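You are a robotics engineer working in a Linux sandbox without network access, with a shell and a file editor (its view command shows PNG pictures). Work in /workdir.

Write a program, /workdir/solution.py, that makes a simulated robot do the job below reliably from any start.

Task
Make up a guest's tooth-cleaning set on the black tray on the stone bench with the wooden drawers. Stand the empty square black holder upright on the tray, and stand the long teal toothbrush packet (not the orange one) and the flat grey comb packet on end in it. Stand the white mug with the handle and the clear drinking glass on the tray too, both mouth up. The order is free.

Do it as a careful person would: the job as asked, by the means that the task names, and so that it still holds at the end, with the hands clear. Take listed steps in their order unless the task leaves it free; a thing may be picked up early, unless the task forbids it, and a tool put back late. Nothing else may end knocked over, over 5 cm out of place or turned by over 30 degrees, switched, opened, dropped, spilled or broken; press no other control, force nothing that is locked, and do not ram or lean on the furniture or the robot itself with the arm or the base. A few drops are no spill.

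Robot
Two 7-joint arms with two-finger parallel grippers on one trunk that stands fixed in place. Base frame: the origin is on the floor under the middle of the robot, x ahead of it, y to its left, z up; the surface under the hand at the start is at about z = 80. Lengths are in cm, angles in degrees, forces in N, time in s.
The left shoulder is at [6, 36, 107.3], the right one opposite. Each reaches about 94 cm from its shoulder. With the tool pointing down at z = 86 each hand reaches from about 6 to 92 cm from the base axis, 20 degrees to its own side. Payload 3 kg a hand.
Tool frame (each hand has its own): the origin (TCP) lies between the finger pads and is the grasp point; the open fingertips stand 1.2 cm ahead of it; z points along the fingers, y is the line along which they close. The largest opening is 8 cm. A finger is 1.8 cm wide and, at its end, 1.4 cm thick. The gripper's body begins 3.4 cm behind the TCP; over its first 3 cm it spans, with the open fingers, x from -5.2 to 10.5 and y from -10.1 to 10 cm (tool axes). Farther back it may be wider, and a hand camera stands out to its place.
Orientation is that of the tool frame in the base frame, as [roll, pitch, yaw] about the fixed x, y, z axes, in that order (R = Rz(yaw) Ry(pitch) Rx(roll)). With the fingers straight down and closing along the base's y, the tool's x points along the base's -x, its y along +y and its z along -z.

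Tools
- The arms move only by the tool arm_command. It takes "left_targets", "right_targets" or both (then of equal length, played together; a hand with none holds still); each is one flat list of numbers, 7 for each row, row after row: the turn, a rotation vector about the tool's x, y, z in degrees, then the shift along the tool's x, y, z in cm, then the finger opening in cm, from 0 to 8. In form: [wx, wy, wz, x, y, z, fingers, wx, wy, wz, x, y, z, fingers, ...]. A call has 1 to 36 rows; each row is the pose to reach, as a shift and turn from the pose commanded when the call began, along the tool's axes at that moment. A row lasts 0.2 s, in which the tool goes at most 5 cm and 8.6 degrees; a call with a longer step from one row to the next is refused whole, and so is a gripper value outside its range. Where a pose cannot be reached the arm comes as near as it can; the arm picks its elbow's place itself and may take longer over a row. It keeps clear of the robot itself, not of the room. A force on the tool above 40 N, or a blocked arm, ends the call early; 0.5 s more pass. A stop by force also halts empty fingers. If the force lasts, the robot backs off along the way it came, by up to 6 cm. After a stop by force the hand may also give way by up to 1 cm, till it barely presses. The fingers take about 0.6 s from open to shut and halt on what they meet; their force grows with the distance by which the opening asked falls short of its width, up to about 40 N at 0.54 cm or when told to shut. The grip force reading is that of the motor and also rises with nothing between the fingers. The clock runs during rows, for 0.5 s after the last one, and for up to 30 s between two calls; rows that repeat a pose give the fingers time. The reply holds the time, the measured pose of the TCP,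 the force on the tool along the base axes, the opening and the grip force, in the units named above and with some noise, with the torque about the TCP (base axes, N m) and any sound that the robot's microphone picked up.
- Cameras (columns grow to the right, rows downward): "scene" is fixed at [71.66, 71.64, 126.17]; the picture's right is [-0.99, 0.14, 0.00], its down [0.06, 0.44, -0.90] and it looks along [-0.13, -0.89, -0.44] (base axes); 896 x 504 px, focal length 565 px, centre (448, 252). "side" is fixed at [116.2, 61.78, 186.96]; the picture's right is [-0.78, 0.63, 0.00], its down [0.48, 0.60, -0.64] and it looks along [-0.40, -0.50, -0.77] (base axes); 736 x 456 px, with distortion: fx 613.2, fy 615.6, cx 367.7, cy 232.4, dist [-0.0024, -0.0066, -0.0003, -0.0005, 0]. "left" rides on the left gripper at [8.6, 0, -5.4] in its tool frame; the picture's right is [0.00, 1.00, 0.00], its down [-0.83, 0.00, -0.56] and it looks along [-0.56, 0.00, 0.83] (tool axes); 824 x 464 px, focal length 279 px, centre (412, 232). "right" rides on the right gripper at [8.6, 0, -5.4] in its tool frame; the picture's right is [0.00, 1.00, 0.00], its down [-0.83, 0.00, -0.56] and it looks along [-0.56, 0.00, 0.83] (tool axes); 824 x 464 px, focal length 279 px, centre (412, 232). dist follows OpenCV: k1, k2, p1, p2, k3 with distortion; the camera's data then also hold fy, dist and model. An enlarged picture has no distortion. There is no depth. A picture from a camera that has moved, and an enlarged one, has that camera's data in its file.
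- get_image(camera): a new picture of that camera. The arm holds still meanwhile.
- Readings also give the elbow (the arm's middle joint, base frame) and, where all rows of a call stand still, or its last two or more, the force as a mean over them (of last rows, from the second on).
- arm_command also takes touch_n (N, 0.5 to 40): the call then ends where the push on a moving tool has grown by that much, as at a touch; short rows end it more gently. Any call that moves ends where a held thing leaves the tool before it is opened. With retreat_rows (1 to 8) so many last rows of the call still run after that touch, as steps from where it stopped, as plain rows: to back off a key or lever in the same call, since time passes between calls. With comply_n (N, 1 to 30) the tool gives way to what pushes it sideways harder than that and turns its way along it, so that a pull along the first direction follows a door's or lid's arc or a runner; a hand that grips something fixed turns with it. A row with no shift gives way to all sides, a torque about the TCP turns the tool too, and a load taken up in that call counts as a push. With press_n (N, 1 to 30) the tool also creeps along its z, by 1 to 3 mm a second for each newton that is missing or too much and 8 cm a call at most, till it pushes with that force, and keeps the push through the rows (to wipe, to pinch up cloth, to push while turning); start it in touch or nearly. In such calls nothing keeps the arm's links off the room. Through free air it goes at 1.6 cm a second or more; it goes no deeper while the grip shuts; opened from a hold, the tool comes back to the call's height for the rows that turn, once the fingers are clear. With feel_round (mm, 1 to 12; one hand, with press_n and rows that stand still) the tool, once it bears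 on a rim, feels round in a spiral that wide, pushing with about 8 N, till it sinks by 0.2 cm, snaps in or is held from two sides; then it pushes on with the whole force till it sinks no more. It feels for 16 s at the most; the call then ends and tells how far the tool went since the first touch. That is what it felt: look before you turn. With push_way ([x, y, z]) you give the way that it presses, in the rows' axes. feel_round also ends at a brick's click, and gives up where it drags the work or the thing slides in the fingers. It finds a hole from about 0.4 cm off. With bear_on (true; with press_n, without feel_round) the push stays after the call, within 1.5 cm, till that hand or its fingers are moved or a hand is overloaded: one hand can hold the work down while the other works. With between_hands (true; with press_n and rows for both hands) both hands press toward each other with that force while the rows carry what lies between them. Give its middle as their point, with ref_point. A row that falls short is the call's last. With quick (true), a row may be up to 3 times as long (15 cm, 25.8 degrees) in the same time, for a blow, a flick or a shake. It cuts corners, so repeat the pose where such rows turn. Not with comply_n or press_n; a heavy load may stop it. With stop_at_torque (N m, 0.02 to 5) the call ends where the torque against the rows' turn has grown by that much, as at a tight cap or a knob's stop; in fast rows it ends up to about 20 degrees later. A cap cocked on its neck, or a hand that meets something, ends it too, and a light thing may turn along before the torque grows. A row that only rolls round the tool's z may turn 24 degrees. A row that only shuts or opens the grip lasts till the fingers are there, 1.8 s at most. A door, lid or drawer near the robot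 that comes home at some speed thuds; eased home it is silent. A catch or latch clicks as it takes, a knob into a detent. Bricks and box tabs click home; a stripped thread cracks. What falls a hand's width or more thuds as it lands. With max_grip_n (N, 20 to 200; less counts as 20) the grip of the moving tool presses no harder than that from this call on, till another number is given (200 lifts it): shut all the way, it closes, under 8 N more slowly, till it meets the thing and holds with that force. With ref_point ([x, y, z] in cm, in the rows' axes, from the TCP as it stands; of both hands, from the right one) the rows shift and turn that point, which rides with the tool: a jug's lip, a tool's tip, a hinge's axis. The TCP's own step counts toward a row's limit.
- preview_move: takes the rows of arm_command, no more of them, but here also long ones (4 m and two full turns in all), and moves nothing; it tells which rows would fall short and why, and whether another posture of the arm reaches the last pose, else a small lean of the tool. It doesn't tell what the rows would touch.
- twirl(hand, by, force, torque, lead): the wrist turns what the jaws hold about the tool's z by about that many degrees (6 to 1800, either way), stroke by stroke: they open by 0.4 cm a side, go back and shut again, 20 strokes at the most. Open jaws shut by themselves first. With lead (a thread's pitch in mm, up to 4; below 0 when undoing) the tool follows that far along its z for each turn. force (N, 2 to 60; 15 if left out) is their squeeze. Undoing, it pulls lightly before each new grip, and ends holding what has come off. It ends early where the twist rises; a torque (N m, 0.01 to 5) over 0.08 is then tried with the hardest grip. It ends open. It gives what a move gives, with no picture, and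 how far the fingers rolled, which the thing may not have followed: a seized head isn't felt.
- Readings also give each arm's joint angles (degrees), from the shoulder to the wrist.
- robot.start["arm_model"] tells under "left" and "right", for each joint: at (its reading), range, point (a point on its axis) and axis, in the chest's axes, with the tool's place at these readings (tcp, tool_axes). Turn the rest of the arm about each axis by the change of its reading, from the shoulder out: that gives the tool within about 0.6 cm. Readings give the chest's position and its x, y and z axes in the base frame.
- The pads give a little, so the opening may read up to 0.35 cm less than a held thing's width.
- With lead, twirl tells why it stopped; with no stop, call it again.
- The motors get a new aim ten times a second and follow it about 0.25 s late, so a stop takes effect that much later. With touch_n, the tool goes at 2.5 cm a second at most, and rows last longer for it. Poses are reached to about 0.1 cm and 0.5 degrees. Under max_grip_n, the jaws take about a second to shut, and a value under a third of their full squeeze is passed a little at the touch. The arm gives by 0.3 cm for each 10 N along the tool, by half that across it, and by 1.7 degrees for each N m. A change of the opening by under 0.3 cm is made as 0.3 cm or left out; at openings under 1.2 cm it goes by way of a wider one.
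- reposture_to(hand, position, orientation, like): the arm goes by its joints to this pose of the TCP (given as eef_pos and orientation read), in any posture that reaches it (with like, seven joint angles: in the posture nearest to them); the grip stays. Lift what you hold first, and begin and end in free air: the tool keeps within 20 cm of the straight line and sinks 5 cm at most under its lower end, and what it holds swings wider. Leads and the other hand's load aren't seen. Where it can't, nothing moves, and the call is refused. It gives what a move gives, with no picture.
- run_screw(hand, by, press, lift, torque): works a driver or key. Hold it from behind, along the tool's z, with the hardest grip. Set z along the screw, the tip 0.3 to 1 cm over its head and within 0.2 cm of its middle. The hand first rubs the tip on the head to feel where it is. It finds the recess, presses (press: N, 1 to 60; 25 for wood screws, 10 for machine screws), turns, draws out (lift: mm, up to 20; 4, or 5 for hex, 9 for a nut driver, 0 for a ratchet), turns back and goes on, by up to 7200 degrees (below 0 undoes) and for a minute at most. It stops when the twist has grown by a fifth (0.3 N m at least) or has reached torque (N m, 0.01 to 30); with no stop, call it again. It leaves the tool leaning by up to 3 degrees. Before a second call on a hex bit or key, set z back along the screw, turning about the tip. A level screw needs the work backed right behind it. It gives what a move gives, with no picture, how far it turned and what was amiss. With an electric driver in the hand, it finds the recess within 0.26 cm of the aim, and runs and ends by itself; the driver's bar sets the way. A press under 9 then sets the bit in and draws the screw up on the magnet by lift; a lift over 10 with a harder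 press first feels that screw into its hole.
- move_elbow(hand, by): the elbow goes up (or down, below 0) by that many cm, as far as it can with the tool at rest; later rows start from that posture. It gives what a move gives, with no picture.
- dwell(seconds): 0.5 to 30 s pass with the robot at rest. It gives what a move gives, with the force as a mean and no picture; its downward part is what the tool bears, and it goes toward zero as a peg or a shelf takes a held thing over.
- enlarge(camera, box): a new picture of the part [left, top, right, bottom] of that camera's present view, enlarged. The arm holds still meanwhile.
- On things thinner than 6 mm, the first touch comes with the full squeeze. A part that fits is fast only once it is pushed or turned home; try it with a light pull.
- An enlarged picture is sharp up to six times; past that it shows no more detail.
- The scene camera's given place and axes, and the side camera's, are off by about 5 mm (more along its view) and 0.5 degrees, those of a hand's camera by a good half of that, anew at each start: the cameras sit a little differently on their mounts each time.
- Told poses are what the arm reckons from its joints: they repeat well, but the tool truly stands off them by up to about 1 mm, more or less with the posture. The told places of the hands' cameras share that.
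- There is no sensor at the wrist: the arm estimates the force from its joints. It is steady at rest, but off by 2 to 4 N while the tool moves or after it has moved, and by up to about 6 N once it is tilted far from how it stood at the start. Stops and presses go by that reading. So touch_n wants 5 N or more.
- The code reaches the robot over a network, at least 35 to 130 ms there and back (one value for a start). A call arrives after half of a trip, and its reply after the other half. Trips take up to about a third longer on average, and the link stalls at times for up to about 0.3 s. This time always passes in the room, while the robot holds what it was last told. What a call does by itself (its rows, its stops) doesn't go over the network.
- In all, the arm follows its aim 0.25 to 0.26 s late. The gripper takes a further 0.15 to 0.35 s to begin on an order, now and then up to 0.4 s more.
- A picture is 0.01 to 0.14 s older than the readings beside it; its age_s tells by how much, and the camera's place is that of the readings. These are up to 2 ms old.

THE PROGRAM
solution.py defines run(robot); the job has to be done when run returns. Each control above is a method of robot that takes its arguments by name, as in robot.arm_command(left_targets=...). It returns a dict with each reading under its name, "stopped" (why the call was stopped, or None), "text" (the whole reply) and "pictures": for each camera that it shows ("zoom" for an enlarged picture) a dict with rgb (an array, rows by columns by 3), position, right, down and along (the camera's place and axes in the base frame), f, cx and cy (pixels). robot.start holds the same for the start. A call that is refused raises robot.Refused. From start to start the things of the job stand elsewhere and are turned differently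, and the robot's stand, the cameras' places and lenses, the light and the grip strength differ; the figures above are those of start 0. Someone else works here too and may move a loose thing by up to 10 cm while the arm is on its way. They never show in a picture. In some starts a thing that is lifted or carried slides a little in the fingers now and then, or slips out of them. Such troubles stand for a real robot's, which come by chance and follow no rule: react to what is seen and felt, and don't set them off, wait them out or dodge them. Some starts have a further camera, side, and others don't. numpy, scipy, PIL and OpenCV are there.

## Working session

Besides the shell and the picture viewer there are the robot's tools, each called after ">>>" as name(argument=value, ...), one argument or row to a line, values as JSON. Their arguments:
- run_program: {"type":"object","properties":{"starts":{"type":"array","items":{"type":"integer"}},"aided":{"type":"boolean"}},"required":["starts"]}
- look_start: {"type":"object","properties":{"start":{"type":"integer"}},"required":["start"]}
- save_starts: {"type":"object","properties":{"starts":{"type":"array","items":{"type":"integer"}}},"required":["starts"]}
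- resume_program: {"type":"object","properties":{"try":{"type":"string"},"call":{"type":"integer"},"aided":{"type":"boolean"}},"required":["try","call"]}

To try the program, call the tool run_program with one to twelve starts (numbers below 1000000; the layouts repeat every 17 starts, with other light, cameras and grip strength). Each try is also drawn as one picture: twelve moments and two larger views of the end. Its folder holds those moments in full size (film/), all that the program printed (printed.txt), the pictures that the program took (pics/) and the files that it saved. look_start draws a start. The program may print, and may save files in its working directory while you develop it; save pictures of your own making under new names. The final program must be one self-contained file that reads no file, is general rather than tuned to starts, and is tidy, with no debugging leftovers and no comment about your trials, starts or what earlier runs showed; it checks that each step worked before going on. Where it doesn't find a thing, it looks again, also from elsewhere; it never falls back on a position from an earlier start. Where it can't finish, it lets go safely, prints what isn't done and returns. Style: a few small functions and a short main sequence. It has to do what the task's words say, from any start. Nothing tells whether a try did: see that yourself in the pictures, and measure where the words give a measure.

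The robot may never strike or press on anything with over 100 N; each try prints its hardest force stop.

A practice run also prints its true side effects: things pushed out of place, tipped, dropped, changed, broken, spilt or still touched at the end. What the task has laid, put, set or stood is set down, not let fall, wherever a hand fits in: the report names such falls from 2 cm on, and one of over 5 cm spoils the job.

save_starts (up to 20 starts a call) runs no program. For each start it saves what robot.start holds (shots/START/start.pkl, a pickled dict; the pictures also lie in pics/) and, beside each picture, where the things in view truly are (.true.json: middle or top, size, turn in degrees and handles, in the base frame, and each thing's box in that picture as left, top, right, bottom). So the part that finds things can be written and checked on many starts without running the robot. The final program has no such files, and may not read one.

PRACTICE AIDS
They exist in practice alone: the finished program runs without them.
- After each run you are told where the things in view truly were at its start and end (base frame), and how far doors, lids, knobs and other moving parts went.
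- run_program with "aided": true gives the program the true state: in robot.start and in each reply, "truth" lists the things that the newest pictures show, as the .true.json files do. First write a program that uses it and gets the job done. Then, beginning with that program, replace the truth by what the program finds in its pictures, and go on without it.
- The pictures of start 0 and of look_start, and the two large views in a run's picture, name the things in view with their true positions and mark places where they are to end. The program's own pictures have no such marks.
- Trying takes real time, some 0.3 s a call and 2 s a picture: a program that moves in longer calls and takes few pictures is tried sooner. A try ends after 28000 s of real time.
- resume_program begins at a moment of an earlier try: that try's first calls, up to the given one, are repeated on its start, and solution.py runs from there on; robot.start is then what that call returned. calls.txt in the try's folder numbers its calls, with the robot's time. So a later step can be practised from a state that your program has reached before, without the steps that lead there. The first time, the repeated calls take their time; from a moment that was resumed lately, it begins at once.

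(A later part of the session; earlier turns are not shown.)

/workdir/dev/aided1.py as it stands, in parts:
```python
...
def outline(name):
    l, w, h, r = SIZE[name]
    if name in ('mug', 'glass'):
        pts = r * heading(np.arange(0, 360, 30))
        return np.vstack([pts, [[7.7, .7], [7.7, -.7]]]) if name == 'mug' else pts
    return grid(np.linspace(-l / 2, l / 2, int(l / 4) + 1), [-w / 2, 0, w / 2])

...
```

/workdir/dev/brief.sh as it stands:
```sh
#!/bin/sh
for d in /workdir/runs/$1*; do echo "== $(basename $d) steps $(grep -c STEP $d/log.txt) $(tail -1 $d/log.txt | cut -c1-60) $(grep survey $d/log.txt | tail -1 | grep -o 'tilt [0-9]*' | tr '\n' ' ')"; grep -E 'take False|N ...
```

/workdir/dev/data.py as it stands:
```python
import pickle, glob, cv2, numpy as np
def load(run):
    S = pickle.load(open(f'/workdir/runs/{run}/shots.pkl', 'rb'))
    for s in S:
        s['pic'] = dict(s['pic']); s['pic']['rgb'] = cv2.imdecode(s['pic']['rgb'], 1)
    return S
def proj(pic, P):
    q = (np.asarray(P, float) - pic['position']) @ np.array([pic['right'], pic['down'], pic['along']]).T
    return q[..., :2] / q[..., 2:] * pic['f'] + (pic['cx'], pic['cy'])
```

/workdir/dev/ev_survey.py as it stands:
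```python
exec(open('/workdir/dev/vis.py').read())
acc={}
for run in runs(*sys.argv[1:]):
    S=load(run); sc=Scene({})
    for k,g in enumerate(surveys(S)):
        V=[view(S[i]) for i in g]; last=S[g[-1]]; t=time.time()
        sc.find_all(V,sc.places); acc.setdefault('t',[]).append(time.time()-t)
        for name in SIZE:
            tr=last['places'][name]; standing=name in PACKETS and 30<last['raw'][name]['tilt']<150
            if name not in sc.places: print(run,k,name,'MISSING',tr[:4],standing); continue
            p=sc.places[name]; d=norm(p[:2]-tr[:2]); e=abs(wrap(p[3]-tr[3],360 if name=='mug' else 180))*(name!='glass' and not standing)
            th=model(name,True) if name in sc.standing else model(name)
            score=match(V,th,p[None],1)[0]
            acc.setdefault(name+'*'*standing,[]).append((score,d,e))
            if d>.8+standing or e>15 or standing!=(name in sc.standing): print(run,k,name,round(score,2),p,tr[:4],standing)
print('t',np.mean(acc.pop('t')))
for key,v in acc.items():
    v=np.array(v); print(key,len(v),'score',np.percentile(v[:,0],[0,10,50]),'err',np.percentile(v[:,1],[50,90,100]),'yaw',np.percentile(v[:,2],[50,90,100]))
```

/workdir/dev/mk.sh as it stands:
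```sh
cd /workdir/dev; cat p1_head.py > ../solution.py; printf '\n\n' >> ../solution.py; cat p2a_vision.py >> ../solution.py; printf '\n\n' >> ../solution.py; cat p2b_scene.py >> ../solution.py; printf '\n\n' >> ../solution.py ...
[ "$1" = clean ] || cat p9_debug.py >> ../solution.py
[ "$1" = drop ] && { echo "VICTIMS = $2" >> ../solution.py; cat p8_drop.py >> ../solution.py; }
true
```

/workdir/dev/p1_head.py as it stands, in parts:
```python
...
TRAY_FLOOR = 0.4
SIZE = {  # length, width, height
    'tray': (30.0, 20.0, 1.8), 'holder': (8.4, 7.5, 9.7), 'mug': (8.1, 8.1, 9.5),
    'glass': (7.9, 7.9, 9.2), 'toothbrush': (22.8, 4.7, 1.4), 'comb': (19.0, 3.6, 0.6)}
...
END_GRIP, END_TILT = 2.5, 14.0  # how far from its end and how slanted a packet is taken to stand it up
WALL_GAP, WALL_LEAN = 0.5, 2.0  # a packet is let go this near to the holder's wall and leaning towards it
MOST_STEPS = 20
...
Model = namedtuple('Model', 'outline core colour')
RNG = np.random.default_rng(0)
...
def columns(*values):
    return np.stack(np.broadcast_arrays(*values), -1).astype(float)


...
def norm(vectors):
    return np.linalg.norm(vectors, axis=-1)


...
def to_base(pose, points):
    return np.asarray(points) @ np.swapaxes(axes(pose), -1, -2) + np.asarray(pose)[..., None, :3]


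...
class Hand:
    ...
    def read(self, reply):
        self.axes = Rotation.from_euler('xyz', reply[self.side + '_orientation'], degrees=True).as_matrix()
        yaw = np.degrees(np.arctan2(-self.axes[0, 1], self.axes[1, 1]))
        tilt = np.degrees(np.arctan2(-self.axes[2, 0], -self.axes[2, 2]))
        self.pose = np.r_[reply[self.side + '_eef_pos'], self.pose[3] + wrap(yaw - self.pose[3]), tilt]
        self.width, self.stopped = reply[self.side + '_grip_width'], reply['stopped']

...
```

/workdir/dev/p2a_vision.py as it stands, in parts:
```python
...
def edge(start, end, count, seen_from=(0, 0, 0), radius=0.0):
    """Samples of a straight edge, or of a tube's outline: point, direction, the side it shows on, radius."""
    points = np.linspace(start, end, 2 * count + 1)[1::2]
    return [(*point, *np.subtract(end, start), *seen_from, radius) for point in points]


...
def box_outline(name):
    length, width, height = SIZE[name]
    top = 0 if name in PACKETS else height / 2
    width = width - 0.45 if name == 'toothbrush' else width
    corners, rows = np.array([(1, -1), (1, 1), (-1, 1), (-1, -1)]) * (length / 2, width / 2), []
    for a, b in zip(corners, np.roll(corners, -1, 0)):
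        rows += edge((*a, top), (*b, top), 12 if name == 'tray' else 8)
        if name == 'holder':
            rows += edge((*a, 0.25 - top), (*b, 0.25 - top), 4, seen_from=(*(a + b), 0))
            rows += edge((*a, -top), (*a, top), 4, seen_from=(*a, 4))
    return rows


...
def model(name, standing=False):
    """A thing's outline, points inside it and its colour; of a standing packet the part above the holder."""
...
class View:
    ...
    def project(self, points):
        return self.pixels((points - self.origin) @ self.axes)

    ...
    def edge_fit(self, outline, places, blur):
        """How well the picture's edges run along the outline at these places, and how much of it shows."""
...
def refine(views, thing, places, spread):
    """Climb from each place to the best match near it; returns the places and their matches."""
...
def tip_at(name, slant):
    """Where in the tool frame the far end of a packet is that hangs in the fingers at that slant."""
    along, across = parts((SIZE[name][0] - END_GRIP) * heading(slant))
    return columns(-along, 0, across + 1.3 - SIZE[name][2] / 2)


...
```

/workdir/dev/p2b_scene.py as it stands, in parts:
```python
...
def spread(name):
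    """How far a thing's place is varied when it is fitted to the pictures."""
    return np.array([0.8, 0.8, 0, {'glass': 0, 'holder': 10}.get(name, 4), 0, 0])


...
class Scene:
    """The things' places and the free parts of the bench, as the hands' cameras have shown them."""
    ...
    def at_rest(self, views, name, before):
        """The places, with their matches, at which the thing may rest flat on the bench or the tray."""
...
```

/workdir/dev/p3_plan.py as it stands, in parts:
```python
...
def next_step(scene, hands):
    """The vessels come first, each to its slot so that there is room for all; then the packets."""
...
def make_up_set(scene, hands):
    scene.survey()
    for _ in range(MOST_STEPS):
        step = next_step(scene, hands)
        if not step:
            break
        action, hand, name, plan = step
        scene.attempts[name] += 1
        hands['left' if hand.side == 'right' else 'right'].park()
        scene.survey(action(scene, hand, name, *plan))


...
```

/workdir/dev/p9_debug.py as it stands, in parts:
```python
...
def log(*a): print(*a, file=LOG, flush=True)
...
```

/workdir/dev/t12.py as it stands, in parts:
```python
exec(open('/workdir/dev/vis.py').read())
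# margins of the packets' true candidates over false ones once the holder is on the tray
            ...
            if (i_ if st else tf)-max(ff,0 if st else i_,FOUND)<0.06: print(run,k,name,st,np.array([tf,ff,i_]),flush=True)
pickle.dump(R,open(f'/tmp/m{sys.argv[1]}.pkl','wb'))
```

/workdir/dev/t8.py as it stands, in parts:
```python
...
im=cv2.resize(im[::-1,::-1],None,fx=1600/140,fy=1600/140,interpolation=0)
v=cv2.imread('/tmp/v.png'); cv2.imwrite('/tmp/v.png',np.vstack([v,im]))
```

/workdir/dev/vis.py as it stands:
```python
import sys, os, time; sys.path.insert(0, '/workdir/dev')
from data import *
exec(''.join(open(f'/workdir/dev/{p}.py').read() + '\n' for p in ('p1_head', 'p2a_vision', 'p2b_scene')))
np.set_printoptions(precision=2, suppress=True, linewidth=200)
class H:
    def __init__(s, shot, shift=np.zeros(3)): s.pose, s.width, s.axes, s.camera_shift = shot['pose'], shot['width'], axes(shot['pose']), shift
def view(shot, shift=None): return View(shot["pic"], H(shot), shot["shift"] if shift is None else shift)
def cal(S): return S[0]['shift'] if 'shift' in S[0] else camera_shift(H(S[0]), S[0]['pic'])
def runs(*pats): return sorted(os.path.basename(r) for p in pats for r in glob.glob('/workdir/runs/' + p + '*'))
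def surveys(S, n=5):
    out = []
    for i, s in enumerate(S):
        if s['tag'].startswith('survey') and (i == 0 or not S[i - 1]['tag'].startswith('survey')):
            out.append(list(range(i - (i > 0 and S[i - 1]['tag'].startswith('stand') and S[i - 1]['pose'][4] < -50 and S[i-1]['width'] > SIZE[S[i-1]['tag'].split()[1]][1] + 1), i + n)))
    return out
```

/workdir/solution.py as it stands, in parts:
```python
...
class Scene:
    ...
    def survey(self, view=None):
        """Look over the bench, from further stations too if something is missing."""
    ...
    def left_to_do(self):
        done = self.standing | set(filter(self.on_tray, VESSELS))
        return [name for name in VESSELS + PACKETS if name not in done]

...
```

```bash
cd /workdir/dev; sh brief.sh 021 200 5; cut -c1-190 ../runs/021_start158/log.txt | grep -v "lower 0\.[0-4]\|lower -0"; tail -24 ../runs/021_start156/log.txt | cut -c1-190
```

```text
== 021_start147 steps 5 DONE [] tilt 88 tilt 90 
   lower 0.97
survey 49 53.0 -61.0 tr 0.20 0.2/0 | ho 0.21 0.5/2 | mu 0.40 0.5/2 | gl 0.24 0.5/0 | to* 0.25 0.2/0 tilt 88 | co* 0.25 3.1/0 BAD tilt 90 38.3s
== 021_start150 steps 6 DONE [] tilt 88 tilt 90 
== 021_start151 steps 6 DONE [] tilt 85 tilt 94 
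== 021_start152 steps 5 DONE [] tilt 88 tilt 95 
   slant 32 17.25 93 -75.8
   slant 33 17.25 91 -73.0
   slant 43 20.75 96 -76.2
   slant 44 20.75 89 -69.3
== 021_start153 steps 7 DONE [] tilt 85 tilt 90 
   move failed right [ 72.94 -35.46  92.06   0.     0.2 ] [ 78.3 -53.   92.2   0.1   0.4] stopped in row 17 (right hand): the held thing left the tool; the commanded pose is now th []
survey 20 58.0 -61.0 tr 0.31 1.1/1 BAD | ho 0.30 0.1/0 | mu 0.39 0.4/0 | gl 0.34 0.1/0 | to 0.33 0.1/0 | co 0.36 0.3/0 23.8s
   slant 46 19.0 94 -76.4
   slant 47 18.75 88 -70.7
   lower 0.7
== 021_start154 steps 6 DONE [] tilt 88 tilt 95 
   lower 0.75
   slant 39 18.0 94 -76.1
   slant 40 18.0 90 -72.0
== 021_start155 steps 6 DONE [] tilt 86 tilt 94 
== 021_start156 steps 7 DONE [] tilt 60 tilt 67 
   again 22 holder [0.05 0.33] MOVED
   take False 3.0 132.2
   slant 46 17.25 92 -75.9
   slant 47 17.25 89 -73.0
   slant 57 16.25 90 -75.9
== 021_start157 steps 6 DONE [] tilt 88 tilt 95 
survey 5 53.0 -56.0 tr 0.38 0.1/0 | ho 0.32 0.1/0 | mu 0.35 0.1/0 | gl 0.35 0.0/0 | to 0.25 0.0/1 | co 0.24 2.6/2 BAD 27.3s
survey 13 53.0 -56.0 tr 0.29 0.2/0 | ho 0.33 0.2/0 | mu 0.37 0.1/1 | gl 0.42 0.1/0 | to 0.25 0.1/1 | co 0.26 2.6/0 BAD 19.8s
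survey 21 53.0 -56.0 tr 0.27 0.2/0 | ho 0.32 0.1/1 | mu 0.37 0.1/1 | gl 0.39 0.1/0 | to 0.23 0.1/1 | co 0.31 2.5/1 BAD 21.9s
== 021_start158 steps 12 DONE [] tilt 88 tilt 92 
survey 13 53.0 -66.0 tr 0.21 1.1/0 BAD | ho 0.28 0.3/0 | mu 0.34 0.5/0 | gl 0.36 0.0/0 | to 0.26 0.2/0 | co 0.33 0.2/0 23.0s
   again 14 glass [0.08 0.31] MOVED
   take False 2.96 83.5
survey 20 53.0 -66.0 tr 0.23 1.8/0 BAD | ho 0.28 0.3/2 | mu 0.35 0.4/1 | gl 0.35 0.0/0 | to 0.26 0.2/0 | co 0.35 0.2/0 23.6s
survey 36 53.0 -66.0 tr 0.24 1.7/1 BAD | ho 0.28 0.3/2 | mu 0.35 0.5/0 | gl 0.36 0.0/0 | to 0.27 0.2/0 | co 0.35 0.2/0 32.4s
== 021_start159 steps 5 DONE [] tilt 89 tilt 94 
== 021_start160 steps 6 DONE [] tilt 88 tilt 96 
shift left [ 0.29 -0.11 -0.15]
shift right [-0.63  0.28  1.01]
survey 5 53.0 -66.0 tr 0.34 0.4/1 | ho 0.28 0.2/0 | mu 0.26 0.2/1 | gl 0.36 0.1/0 | to 0.26 0.2/1 | co 0.33 0.2/0 28.1s
STEP carry right mug grasp [ 60.3 -15.7  88.1   3.7   0. ] goal [ 76.1 -50.1  85.2 170.    0. ] z 89.0 1.7s
   again 5 mug [0.16 0.17] [-0.12  0.05]
   again 6 mug [0.19 0.13] [-0.17  0.02]
   take True 0.59 39.5
   again 7 tray [0.14 0.11] [-0.4  -0.01]
survey 13 53.0 -66.0 tr 0.21 1.1/0 BAD | ho 0.28 0.3/0 | mu 0.34 0.5/0 | gl 0.36 0.0/0 | to 0.26 0.2/0 | co 0.33 0.2/0 23.0s
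STEP carry right glass grasp [57.1  5.9 87.8  0.   0. ] goal [ 69.8 -58.4  85.    0.    0. ] z 88.9 1.8s
   again 13 glass [0.37 0.2 ] [-0.2   0.03]
   again 14 glass [0.08 0.31] MOVED
   take False 2.96 83.5
survey 20 53.0 -66.0 tr 0.23 1.8/0 BAD | ho 0.28 0.3/2 | mu 0.35 0.4/1 | gl 0.35 0.0/0 | to 0.26 0.2/0 | co 0.35 0.2/0 23.6s
STEP carry right mug grasp [ 75.5 -46.4  88.5   5.2   0. ] goal [ 75.6 -48.4  85.2 170.    0. ] z 89.0 1.3s
   again 20 mug [0.23 0.12] [-0.17  0.11]
   again 21 mug [0.19 0.13] [-0.18  0.09]
   take True 0.59 119.8
   again 22 tray [0.09 0.1 ] [-0.72  1.61]
survey 28 53.0 -66.0 tr 0.24 0.4/1 | ho 0.27 0.1/0 | mu 0.34 0.5/0 | gl 0.35 0.1/0 | to 0.27 0.2/1 | co 0.36 0.2/0 27.2s
STEP carry right mug grasp [ 72.8 -51.3  88.5 -40.5   0. ] goal [ 76.1 -50.2  85.2 180.    0. ] z 89.0 1.3s
   again 28 mug [0.25 0.25] [-0.23  0.16]
   again 29 mug [0.19 0.14] [-0.22  0.11]
   take True 0.58 167.3
   again 30 tray [0.21 0.14] [-0.49  0.12]
survey 36 53.0 -66.0 tr 0.24 1.7/1 BAD | ho 0.28 0.3/2 | mu 0.35 0.5/0 | gl 0.36 0.0/0 | to 0.27 0.2/0 | co 0.35 0.2/0 32.4s
STEP carry right mug grasp [ 78.  -47.8  88.5 -40.1   0. ] goal [ 75.5 -48.4  85.2 180.    0. ] z 89.0 2.1s
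   again 36 mug [0.25 0.11] [-0.22  0.08]
   again 37 mug [0.24 0.12] [-0.25  0.07]
   take True 0.58 216.4
   again 38 tray [0.13 0.15] [-0.58  0.35]
survey 44 53.0 -66.0 tr 0.24 0.3/1 | ho 0.27 0.3/1 | mu 0.34 0.5/0 | gl 0.34 0.1/0 | to 0.26 0.2/0 | co 0.36 0.2/0 13.9s
STEP carry right mug grasp [ 73.7 -45.   88.5  28.1   0. ] goal [ 76.2 -50.1  85.2 170.    0. ] z 89.0 1.7s
   again 44 mug [0.25 0.14] [-0.09 -0.04]
   again 45 mug [0.23 0.14] [-0.12 -0.01]
   take True 0.54 262.6
   again 46 tray [0.13 0.15] [-0.23 -0.03]
survey 52 53.0 -66.0 tr 0.22 1.6/1 BAD | ho 0.28 0.2/2 | mu 0.34 0.5/0 | gl 0.35 0.1/0 | to 0.26 0.2/0 | co 0.37 0.2/1 18.2s
STEP carry right mug grasp [ 77.6 -46.9  88.5 -27.2   0. ] goal [ 75.6 -48.4  85.2 170.    0. ] z 89.0 0.4s
   again 52 mug [0.23 0.12] [-0.18  0.09]
   again 53 mug [0.23 0.15] [-0.16  0.11]
   take True 0.6 308.8
   again 54 tray [0.1  0.11] [-0.61  1.99]
   lower 2.15
survey 60 53.0 -66.0 tr 0.20 1.5/1 BAD | ho 0.27 0.3/2 | mu 0.36 0.5/0 | gl 0.35 0.1/0 | to 0.28 0.3/0 | co 0.37 0.2/1 8.2s
STEP carry right glass grasp [58.   0.8 87.8  0.   0. ] goal [ 69.7 -58.   85.    0.    0. ] z 88.9 0.6s
   again 60 glass [0.35 0.32] [-0.14  0.04]
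   again 61 glass [0.31 0.25] [-0.13  0.01]
   take True 0.47 354.5
   again 62 tray [0.13 0.15] [-0.43  1.15]
   lower 0.52
survey 68 53.0 -66.0 tr 0.22 0.3/0 | ho 0.27 0.2/1 | mu 0.35 0.5/0 | gl 0.31 0.3/0 | to 0.27 0.2/0 | co 0.37 0.2/1 7.7s
STEP carry right glass grasp [ 66.9 -60.5  88.2 -45.    0. ] goal [ 70.1 -59.4  85.    0.    0. ] z 88.9 0.6s
   again 68 glass [0.34 0.32] [-0.01  0.25]
   again 69 glass [0.33 0.33] [-0.06  0.27]
   take True 0.36 408.3
   again 70 tray [0.15 0.13] [-0.19  0.23]
   lower 1.91
survey 76 53.0 -66.0 tr 0.22 0.3/0 | ho 0.27 0.3/1 | mu 0.36 0.5/1 | gl 0.29 0.4/0 | to 0.26 0.3/0 | co 0.35 0.3/0 6.4s
STEP carry right holder grasp [76.  -0.8 88.3 -0.9  0. ] goal [ 60.4 -55.3  85.2 210.    0. ] z 89.1 0.3s
   again 76 holder [0.41 0.33] [-0.13  0.05]
   again 77 holder [0.31 0.18] [0.16 0.04]
   take True 0.29 456.2
   again 78 tray [0.09 0.07] [0.01 0.04]
survey 84 53.0 -66.0 tr 0.23 0.4/1 | ho 0.25 0.6/1 | mu 0.34 0.5/0 | gl 0.25 0.4/0 | to 0.38 0.3/1 | co 0.45 0.2/0 6.5s
STEP stand_packet right toothbrush grasp [59.2 18.8 81.5 -0.6 14. ] goal [ 63.  -36.  103.3 110.  -76. ] z 84.5 0.0s
   again 84 toothbrush [0.33 0.3 ] [-0.13 -0.21]
   again 85 toothbrush [0.3  0.27] [-0.1  -0.19]
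   take True 4.64 508.6
   again 86 holder [0.24 0.23] [0.49 0.03]
   slant 87 13.75 90 -76.1
survey 94 53.0 -66.0 tr 0.19 0.3/0 | ho 0.23 0.1/0 | mu 0.32 0.5/1 | gl 0.23 0.4/0 | to* 0.32 0.4/0 tilt 88 | co 0.43 0.2/1 8.6s
STEP stand_packet right comb grasp [57.9 10.9 81.5 -0.5 14. ] goal [ 63.3 -35.4  99.5 110.  -76. ] z 84.5 0.0s
   again 94 comb [0.35 0.24] [-0.36  0.07]
   again 95 comb [0.31 0.18] [-0.05  0.1 ]
   take True 3.5 573.8
   again 96 holder [0.15 0.14] [0.45 0.23]
   slant 97 22.25 97 -75.8
   slant 98 22.25 89 -68.0
survey 105 53.0 -66.0 tr 0.22 0.5/0 | ho 0.18 0.1/0 | mu 0.30 0.4/1 | gl 0.22 0.3/0 | to* 0.29 0.4/0 tilt 88 | co* 0.36 1.3/0 tilt 92 8.5s
DONE []
survey 43 53.0 -57.0 tr 0.33 0.2/0 | ho 0.27 0.5/1 | mu 0.35 0.3/0 | gl 0.34 0.2/0 | to 0.45 0.1/0 | co 0.48 0.2/0 28.9s
STEP stand_packet right toothbrush grasp [ 64.5 -14.1  81.5  60.   14. ] goal [ 67.7  -9.  103.3 110.  -76. ] z 84.5 0.1s
   again 43 toothbrush [0.32 0.32] [-0.06 -0.37]
   again 44 toothbrush [0.29 0.27] [-0.06 -0.28]
   lower 0.01
   take True 4.6 279.8
   again 45 holder [0.22 0.21] [ 0.15 -0.87]
   slant 46 17.25 92 -75.9
   slant 47 17.25 89 -73.0
   lower 0.04
   lower 0.53
survey 54 53.0 -57.0 tr 0.28 0.2/1 | ho 0.22 0.2/1 | mu 0.31 0.3/1 | gl 0.33 0.2/0 | to* 0.25 0.3/0 tilt 87 | co 0.48 0.2/0 8.5s
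STEP stand_packet right comb grasp [57.9 20.9 81.5 -0.  14. ] goal [ 61.4 -13.6  99.5 125.  -76. ] z 84.5 0.0s
   again 54 comb [0.33 0.25] [-0.34 -0.09]
   again 55 comb [0.29 0.15] [ 0.03 -0.06]
   lower 0.06
   take True 3.5 345.0
   again 56 holder [0.22 0.15] [ 0.16 -0.4 ]
   slant 57 16.25 90 -75.9
   slant 58 16.25 88 -73.8
   lower -0.07
   lower 0.49
survey 65 53.0 -57.0 tr 0.30 0.2/0 | ho 0.19 0.3/0 | mu 0.34 0.3/1 | gl 0.28 0.3/0 | to* 0.23 0.6/0 tilt 60 | co* 0.37 0.3/0 tilt 67 8.9s
DONE []
```

```bash
cd /workdir/dev; export OMP_NUM_THREADS=1; python - <<'E'
import glob,re,numpy as np
F=[];L=[]
for f in sorted(glob.glob('/workdir/runs/01[4-9]*/log.txt')+glob.glob('/workdir/runs/02*/log.txt')):
    e=[float(m.group(1)) for m in re.finditer(r'tr [\d.]+ ([\d.]+)/',open(f).read())]
    if e: F.append(e[0]); L+=e[1:]
    if e and max(e)>0.8: print(f.split('/')[3],e)
print(np.percentile(F,[50,90,100]),np.percentile(L,[50,90,99,100]))
E
cat > t13.py <<'E'
exec(open('/workdir/dev/vis.py').read())
S=load('021_start158'); G=surveys(S); g=G[2]; V=[view(S[i]) for i in g]; tr=S[g[-1]]['places']['tray']; th=model('tray')
sc=Scene({}); sc.front=53; sc.end=-66
F=sc.at_rest(V,'tray',tr); print(tr); print(np.array([np.r_[p[[0,1,3]],s] for p,s in F]))
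bad=max([f for f in F if norm(f[0][:2]-tr[:2])>1],key=lambda f:f[1])[0]
ims=[]
for i,v in zip(g,V):
    print(v.edge_fit(th.outline,np.array([tr,bad]),1).T.ravel())
    im=np.ascontiguousarray((255*(S[i]['pic']['rgb'][...,::-1]/255.)**.6).astype(np.uint8))
    for p,c in ((tr,(0,255,0)),(bad,(0,0,255))):
        for q in v.project(to_base(p,th.outline[:,:3])): cv2.circle(im,(int(np.clip(q.real+.5,-9,999)),int(np.clip(q.imag+.5,-9,999))),1,c,-1)
    ims.append(im)
cv2.imwrite('/tmp/v.png',np.vstack([np.hstack(ims[1:3]),np.hstack(ims[3:5])]))
E
python t13.py
```

```text
015_start56 [0.1, 0.1, 1.0, 0.0, 0.2, 0.2]
016_start107 [0.1, 0.1, 0.1, 0.1, 1.1, 0.0, 0.1, 0.1, 0.1]
017_start119 [0.1, 0.1, 0.2, 0.1, 0.3, 0.2, 0.1, 0.1, 0.9, 0.2, 0.1]
018_start124 [0.1, 1.5, 0.2, 0.2, 0.2, 0.1, 0.2, 0.3, 0.2, 0.2]
020_start141 [0.4, 1.2, 0.3, 0.4, 0.3, 0.3, 0.3]
021_start153 [0.7, 0.8, 1.1, 0.8, 0.6, 0.6, 0.7, 0.7]
021_start158 [0.4, 1.1, 1.8, 0.4, 1.7, 0.3, 1.6, 1.5, 0.3, 0.3, 0.4, 0.3, 0.5]
[0.3 0.5 0.8] [0.2   0.45  1.125 1.8  ]
[ 69.4 -55.9  80.9  17.    0.    0. ]
[[ 68.61 -54.48  17.28   0.22]
 [ 65.31 -61.23 101.95   0.11]
 [ 68.53 -54.33  17.51   0.23]
 [ 68.6  -54.92  17.12   0.2 ]
 [ 65.17 -61.46 100.74   0.12]
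 [ 68.58 -54.44  17.42   0.22]
 [ 68.68 -54.98  18.52   0.2 ]
 [ 74.71 -59.49 105.56   0.12]
 [ 68.59 -54.52  17.81   0.21]]
[0.04 0.42 0.16 0.42]
[0.21 0.79 0.37 0.81]
[0.18 0.9  0.42 0.94]
[0.51 1.   0.27 1.  ]
[0.04 0.1  0.02 0.15]
```

View /tmp/v.png

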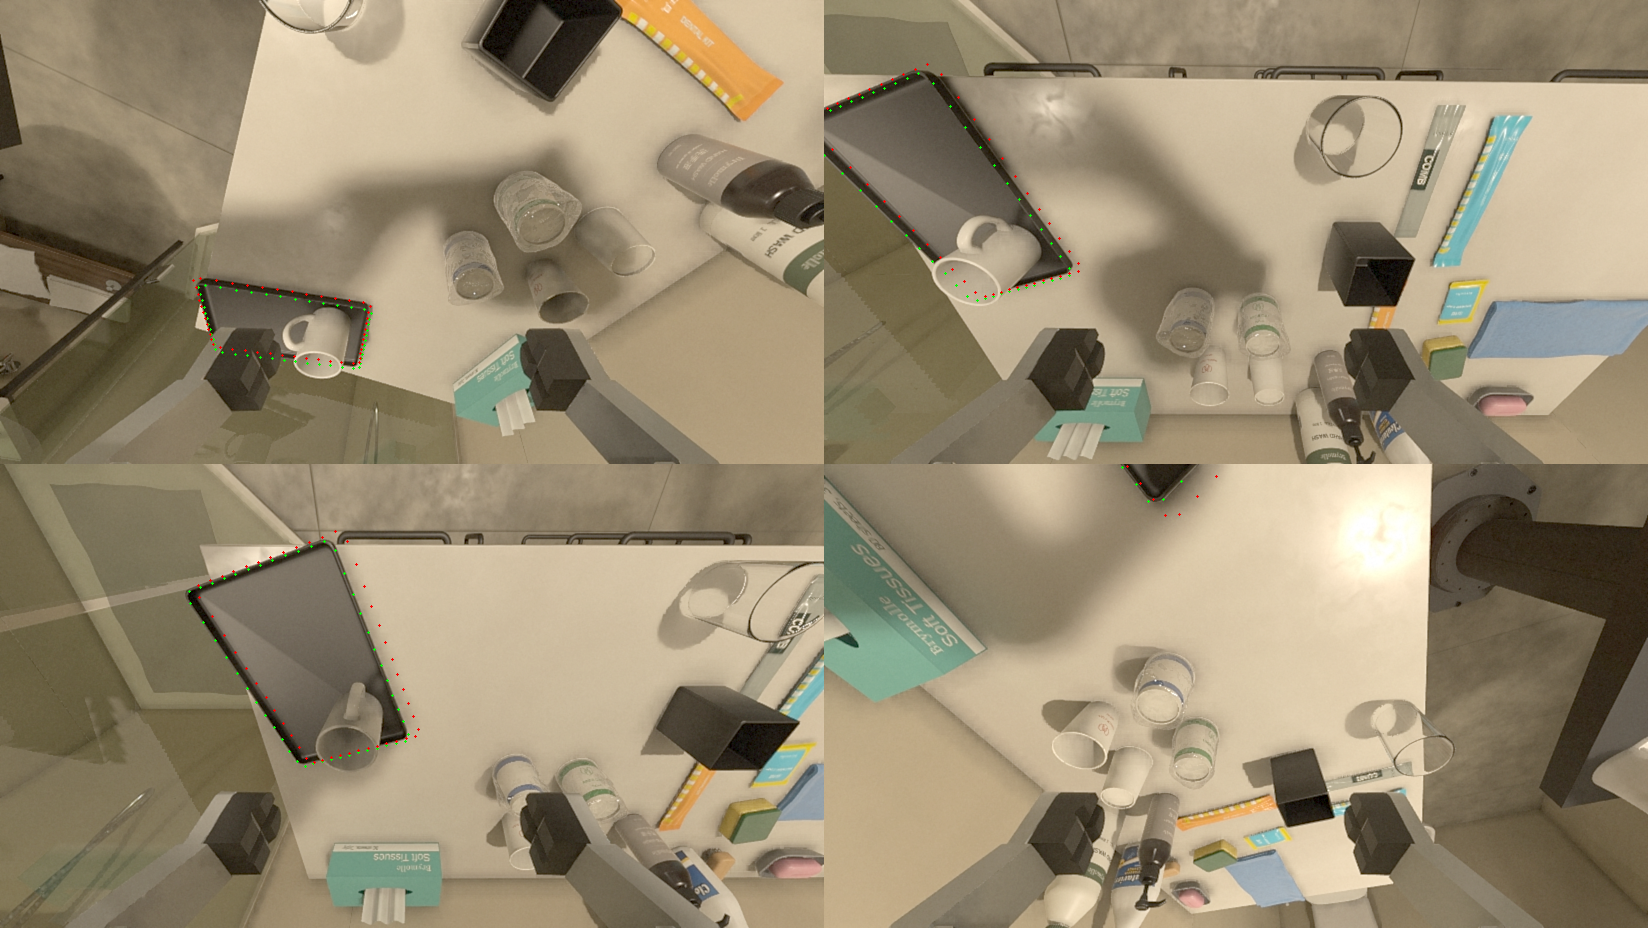

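```bash
cd /workdir/dev; export OMP_NUM_THREADS=1; cat > ev_tray.py <<'E'
exec(open('/workdir/dev/vis.py').read())
from collections import defaultdict
base=model('tray')
def variant(foot=0,floor=0,top='all',inset=0.0,zf=0.2):
    c=np.array([(1,-1),(1,1),(-1,1),(-1,-1)]); rows=[]
    for a,b in zip(c,np.roll(c,-1,0)):
        n=(a+b)*1.; h=np.array([15,10.])
        rows+=edge((*(a*h),.9),(*(b*h),.9),12,seen_from=(0,0,0) if top=='all' else (*-n,0.3))
        if foot: rows+=edge((*(a*(h-inset)),zf-.9),(*(b*(h-inset)),zf-.9),foot,seen_from=(*n,0))
        if floor: rows+=edge((*(a*(h-.5)),-.5),(*(b*(h-.5)),-.5),floor,seen_from=(*-n,0))
    o=np.array(rows); o[:,3:6]/=norm(o[:,3:6])[:,None]; return Model(o,base.core,base.colour)
VAR={'base':base,'foot':variant(12),'foot_far':variant(12,top='far'),'foot_far.3':variant(12,top='far',inset=.3),'foot+floor':variant(12,6),'foot_far+floor':variant(12,6,top='far')}
R=defaultdict(list)
for run in (['015_start56','016_start107','018_start124','020_start141','021_start153','021_start158']+runs('021_start15')[:8]+runs('020_start14')[2:])[int(sys.argv[1])::2]:
    S=load(run); G=[g for g in surveys(S) if g[-1]<len(S)]
    for g in G[:3]+G[-2:]:
        V=[view(S[i]) for i in g]; tr=S[g[-1]]['places']['tray']; P0=tr+RNG.normal(size=(5,6))*(1,1,0,3,0,0)
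        for k,th in VAR.items():
            P,s=refine(V,th,P0,spread('tray')); P,s=refine(V,th,P,spread('tray')/2); d=norm(P[:,:2]-tr[:2]); R[k].append((d[s.argmax()],d.max(),s.max()))
pickle.dump(dict(R),open(f'/tmp/m{sys.argv[1]}.pkl','wb'))
E
(python ev_tray.py 0 & python ev_tray.py 1; wait); python - <<'E'
import pickle,numpy as np
A,B=[pickle.load(open(f'/tmp/m{i}.pkl','rb')) for i in (0,1)]; np.set_printoptions(precision=2,suppress=True)
for k in A: r=np.array(A[k]+B[k]); print(k,len(r),'best err',np.percentile(r[:,0],[50,90,100]),'worst',np.percentile(r[:,1],[50,90,100]),'score',np.percentile(r[:,2],[0,10,50]))
E
```

```text
base 110 best err [0.24 0.62 1.66] worst [0.31 1.06 1.66] score [0.19 0.22 0.3 ]
foot 110 best err [0.24 0.47 0.65] worst [0.28 0.56 2.16] score [0.19 0.23 0.3 ]
foot_far 110 best err [0.26 0.45 0.81] worst [0.3  0.48 2.14] score [0.18 0.22 0.3 ]
foot_far.3 110 best err [0.21 0.41 0.62] worst [0.24 0.48 1.96] score [0.22 0.25 0.32]
foot+floor 110 best err [0.25 0.38 0.58] worst [0.29 0.46 0.63] score [0.18 0.22 0.28]
foot_far+floor 110 best err [0.26 0.4  0.67] worst [0.29 0.43 0.67] score [0.17 0.22 0.28]
```

```bash
cd /workdir/dev; export OMP_NUM_THREADS=1; sed -i "s/^VAR=.*/VAR={'foot.3':variant(12,inset=.3),'foot.5':variant(12,inset=.5),'foot.3+floor':variant(12,6,inset=.3),'foot.3+floor4':variant(12,4,inset=.3),'far.3+floor':variant(12,6,top='far',inset=.3),'far.5':variant(12,top='far',inset=.5)}/" ev_tray.py; (python ev_tray.py 0 & python ev_tray.py 1; wait); python - <<'E'
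import pickle,numpy as np
A,B=[pickle.load(open(f'/tmp/m{i}.pkl','rb')) for i in (0,1)]; np.set_printoptions(precision=2,suppress=True)
for k in A: r=np.array(A[k]+B[k]); print(k,len(r),'best err',np.percentile(r[:,0],[50,90,100]),'worst',np.percentile(r[:,1],[50,90,100]),'score',np.percentile(r[:,2],[0,10,50]))
E
```

```text
foot.3 110 best err [0.21 0.47 0.62] worst [0.25 0.51 1.78] score [0.22 0.25 0.32]
foot.5 110 best err [0.25 0.54 0.73] worst [0.28 0.59 1.98] score [0.22 0.25 0.32]
foot.3+floor 110 best err [0.21 0.45 0.61] worst [0.23 0.46 0.63] score [0.2  0.24 0.3 ]
foot.3+floor4 110 best err [0.21 0.46 0.64] worst [0.23 0.48 0.65] score [0.21 0.24 0.3 ]
far.3+floor 110 best err [0.22 0.4  0.6 ] worst [0.23 0.43 0.64] score [0.19 0.23 0.29]
far.5 110 best err [0.24 0.51 0.73] worst [0.27 0.57 0.76] score [0.22 0.25 0.33]
```

```bash
cd /workdir/dev; export OMP_NUM_THREADS=1; python - <<'E'
s=open('p2a_vision.py').read()
old="""        if name == 'holder':
            rows += edge((*a, 0.25 - top)"""
new="""        if name == 'tray':
            for inset, z, count, side in (0.3, 0.2 - top, 12, a + b), (0.5, TRAY_FLOOR - top, 4, -a - b):
                rows += edge((*a - inset * np.sign(a), z), (*b - inset * np.sign(b), z), count, seen_from=(*side, 0))
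        if name == 'holder':
            rows += edge((*a, 0.25 - top)"""
assert old in s; s=s.replace(old,new)
old="    return columns(-along, 0, across + 1.3 - SIZE[name][2] / 2)"
assert old in s; s=s.replace(old,"    return columns(-along, 0, across + END_AHEAD[name])")
open('p2a_vision.py','w').write(s)
s=open('p1_head.py').read()
old="WALL_GAP, WALL_LEAN"
s=s.replace(old,"END_AHEAD = {'toothbrush': 0.6, 'comb': 1.3}  # how far ahead of the TCP it then lies\n"+old,1)
open('p1_head.py','w').write(s)
E
awk 'length>120' p1_head.py p2a_vision.py; python ev_slant.py | tail -4 & python ev_survey.py 021_start158 021_start153 > /tmp/r0.txt; wait; cat /tmp/r0.txt
```

```text
0 0 63 mean [ 0.26  0.01 -0.06 -0.23] sd [0.84 0.29 0.09 0.25]
0 16 60 mean [-0.33  0.02 -0.01 -0.38] sd [1.05 0.26 0.06 0.29]
1 0 74 mean [ 0.18 -0.01  0.02  0.12] sd [0.6  0.21 0.07 0.17]
1 16 49 mean [-0.57 -0.09 -0.01 -0.01] sd [1.21 0.21 0.04 0.2 ]
t 8.088454189754668
tray 21 score [0.2  0.23 0.24] err [0.39 0.53 0.65] yaw [0.35 0.71 1.09]
holder 21 score [0.16 0.19 0.27] err [0.19 0.31 0.58] yaw [0.46 1.62 1.97]
mug 21 score [0.25 0.3  0.35] err [0.43 0.5  0.52] yaw [0.31 0.79 1.33]
glass 21 score [0.22 0.23 0.34] err [0.15 0.45 0.47] yaw [0. 0. 0.]
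toothbrush 17 score [0.25 0.26 0.27] err [0.22 0.27 0.3 ] yaw [0.35 0.52 0.65]
comb 19 score [0.33 0.33 0.36] err [0.21 0.35 0.39] yaw [0.42 0.77 1.18]
toothbrush* 4 score [0.25 0.26 0.3 ] err [0.39 0.71 0.78] yaw [0. 0. 0.]
comb* 2 score [0.33 0.34 0.37] err [0.48 0.71 0.77] yaw [0. 0. 0.]
```

```bash
cd /workdir/dev; export OMP_NUM_THREADS=1; python - <<'E'
s=open('p3_plan.py').read()
old="""        step = next_step(scene, hands)
        if not step:
            break
"""
new="""        step = next_step(scene, hands)
        if not step and scene.left_to_do():
            scene.survey()
            step = next_step(scene, hands)
        if not step:
            break
"""
assert old in s; open('p3_plan.py','w').write(s.replace(old,new))
E
sh mk.sh; python -c "import ast;ast.parse(open('/workdir/solution.py').read())"; df -h /workdir | tail -1
```

```text
/dev/vda        252G  9.0G   73G  12% /
```

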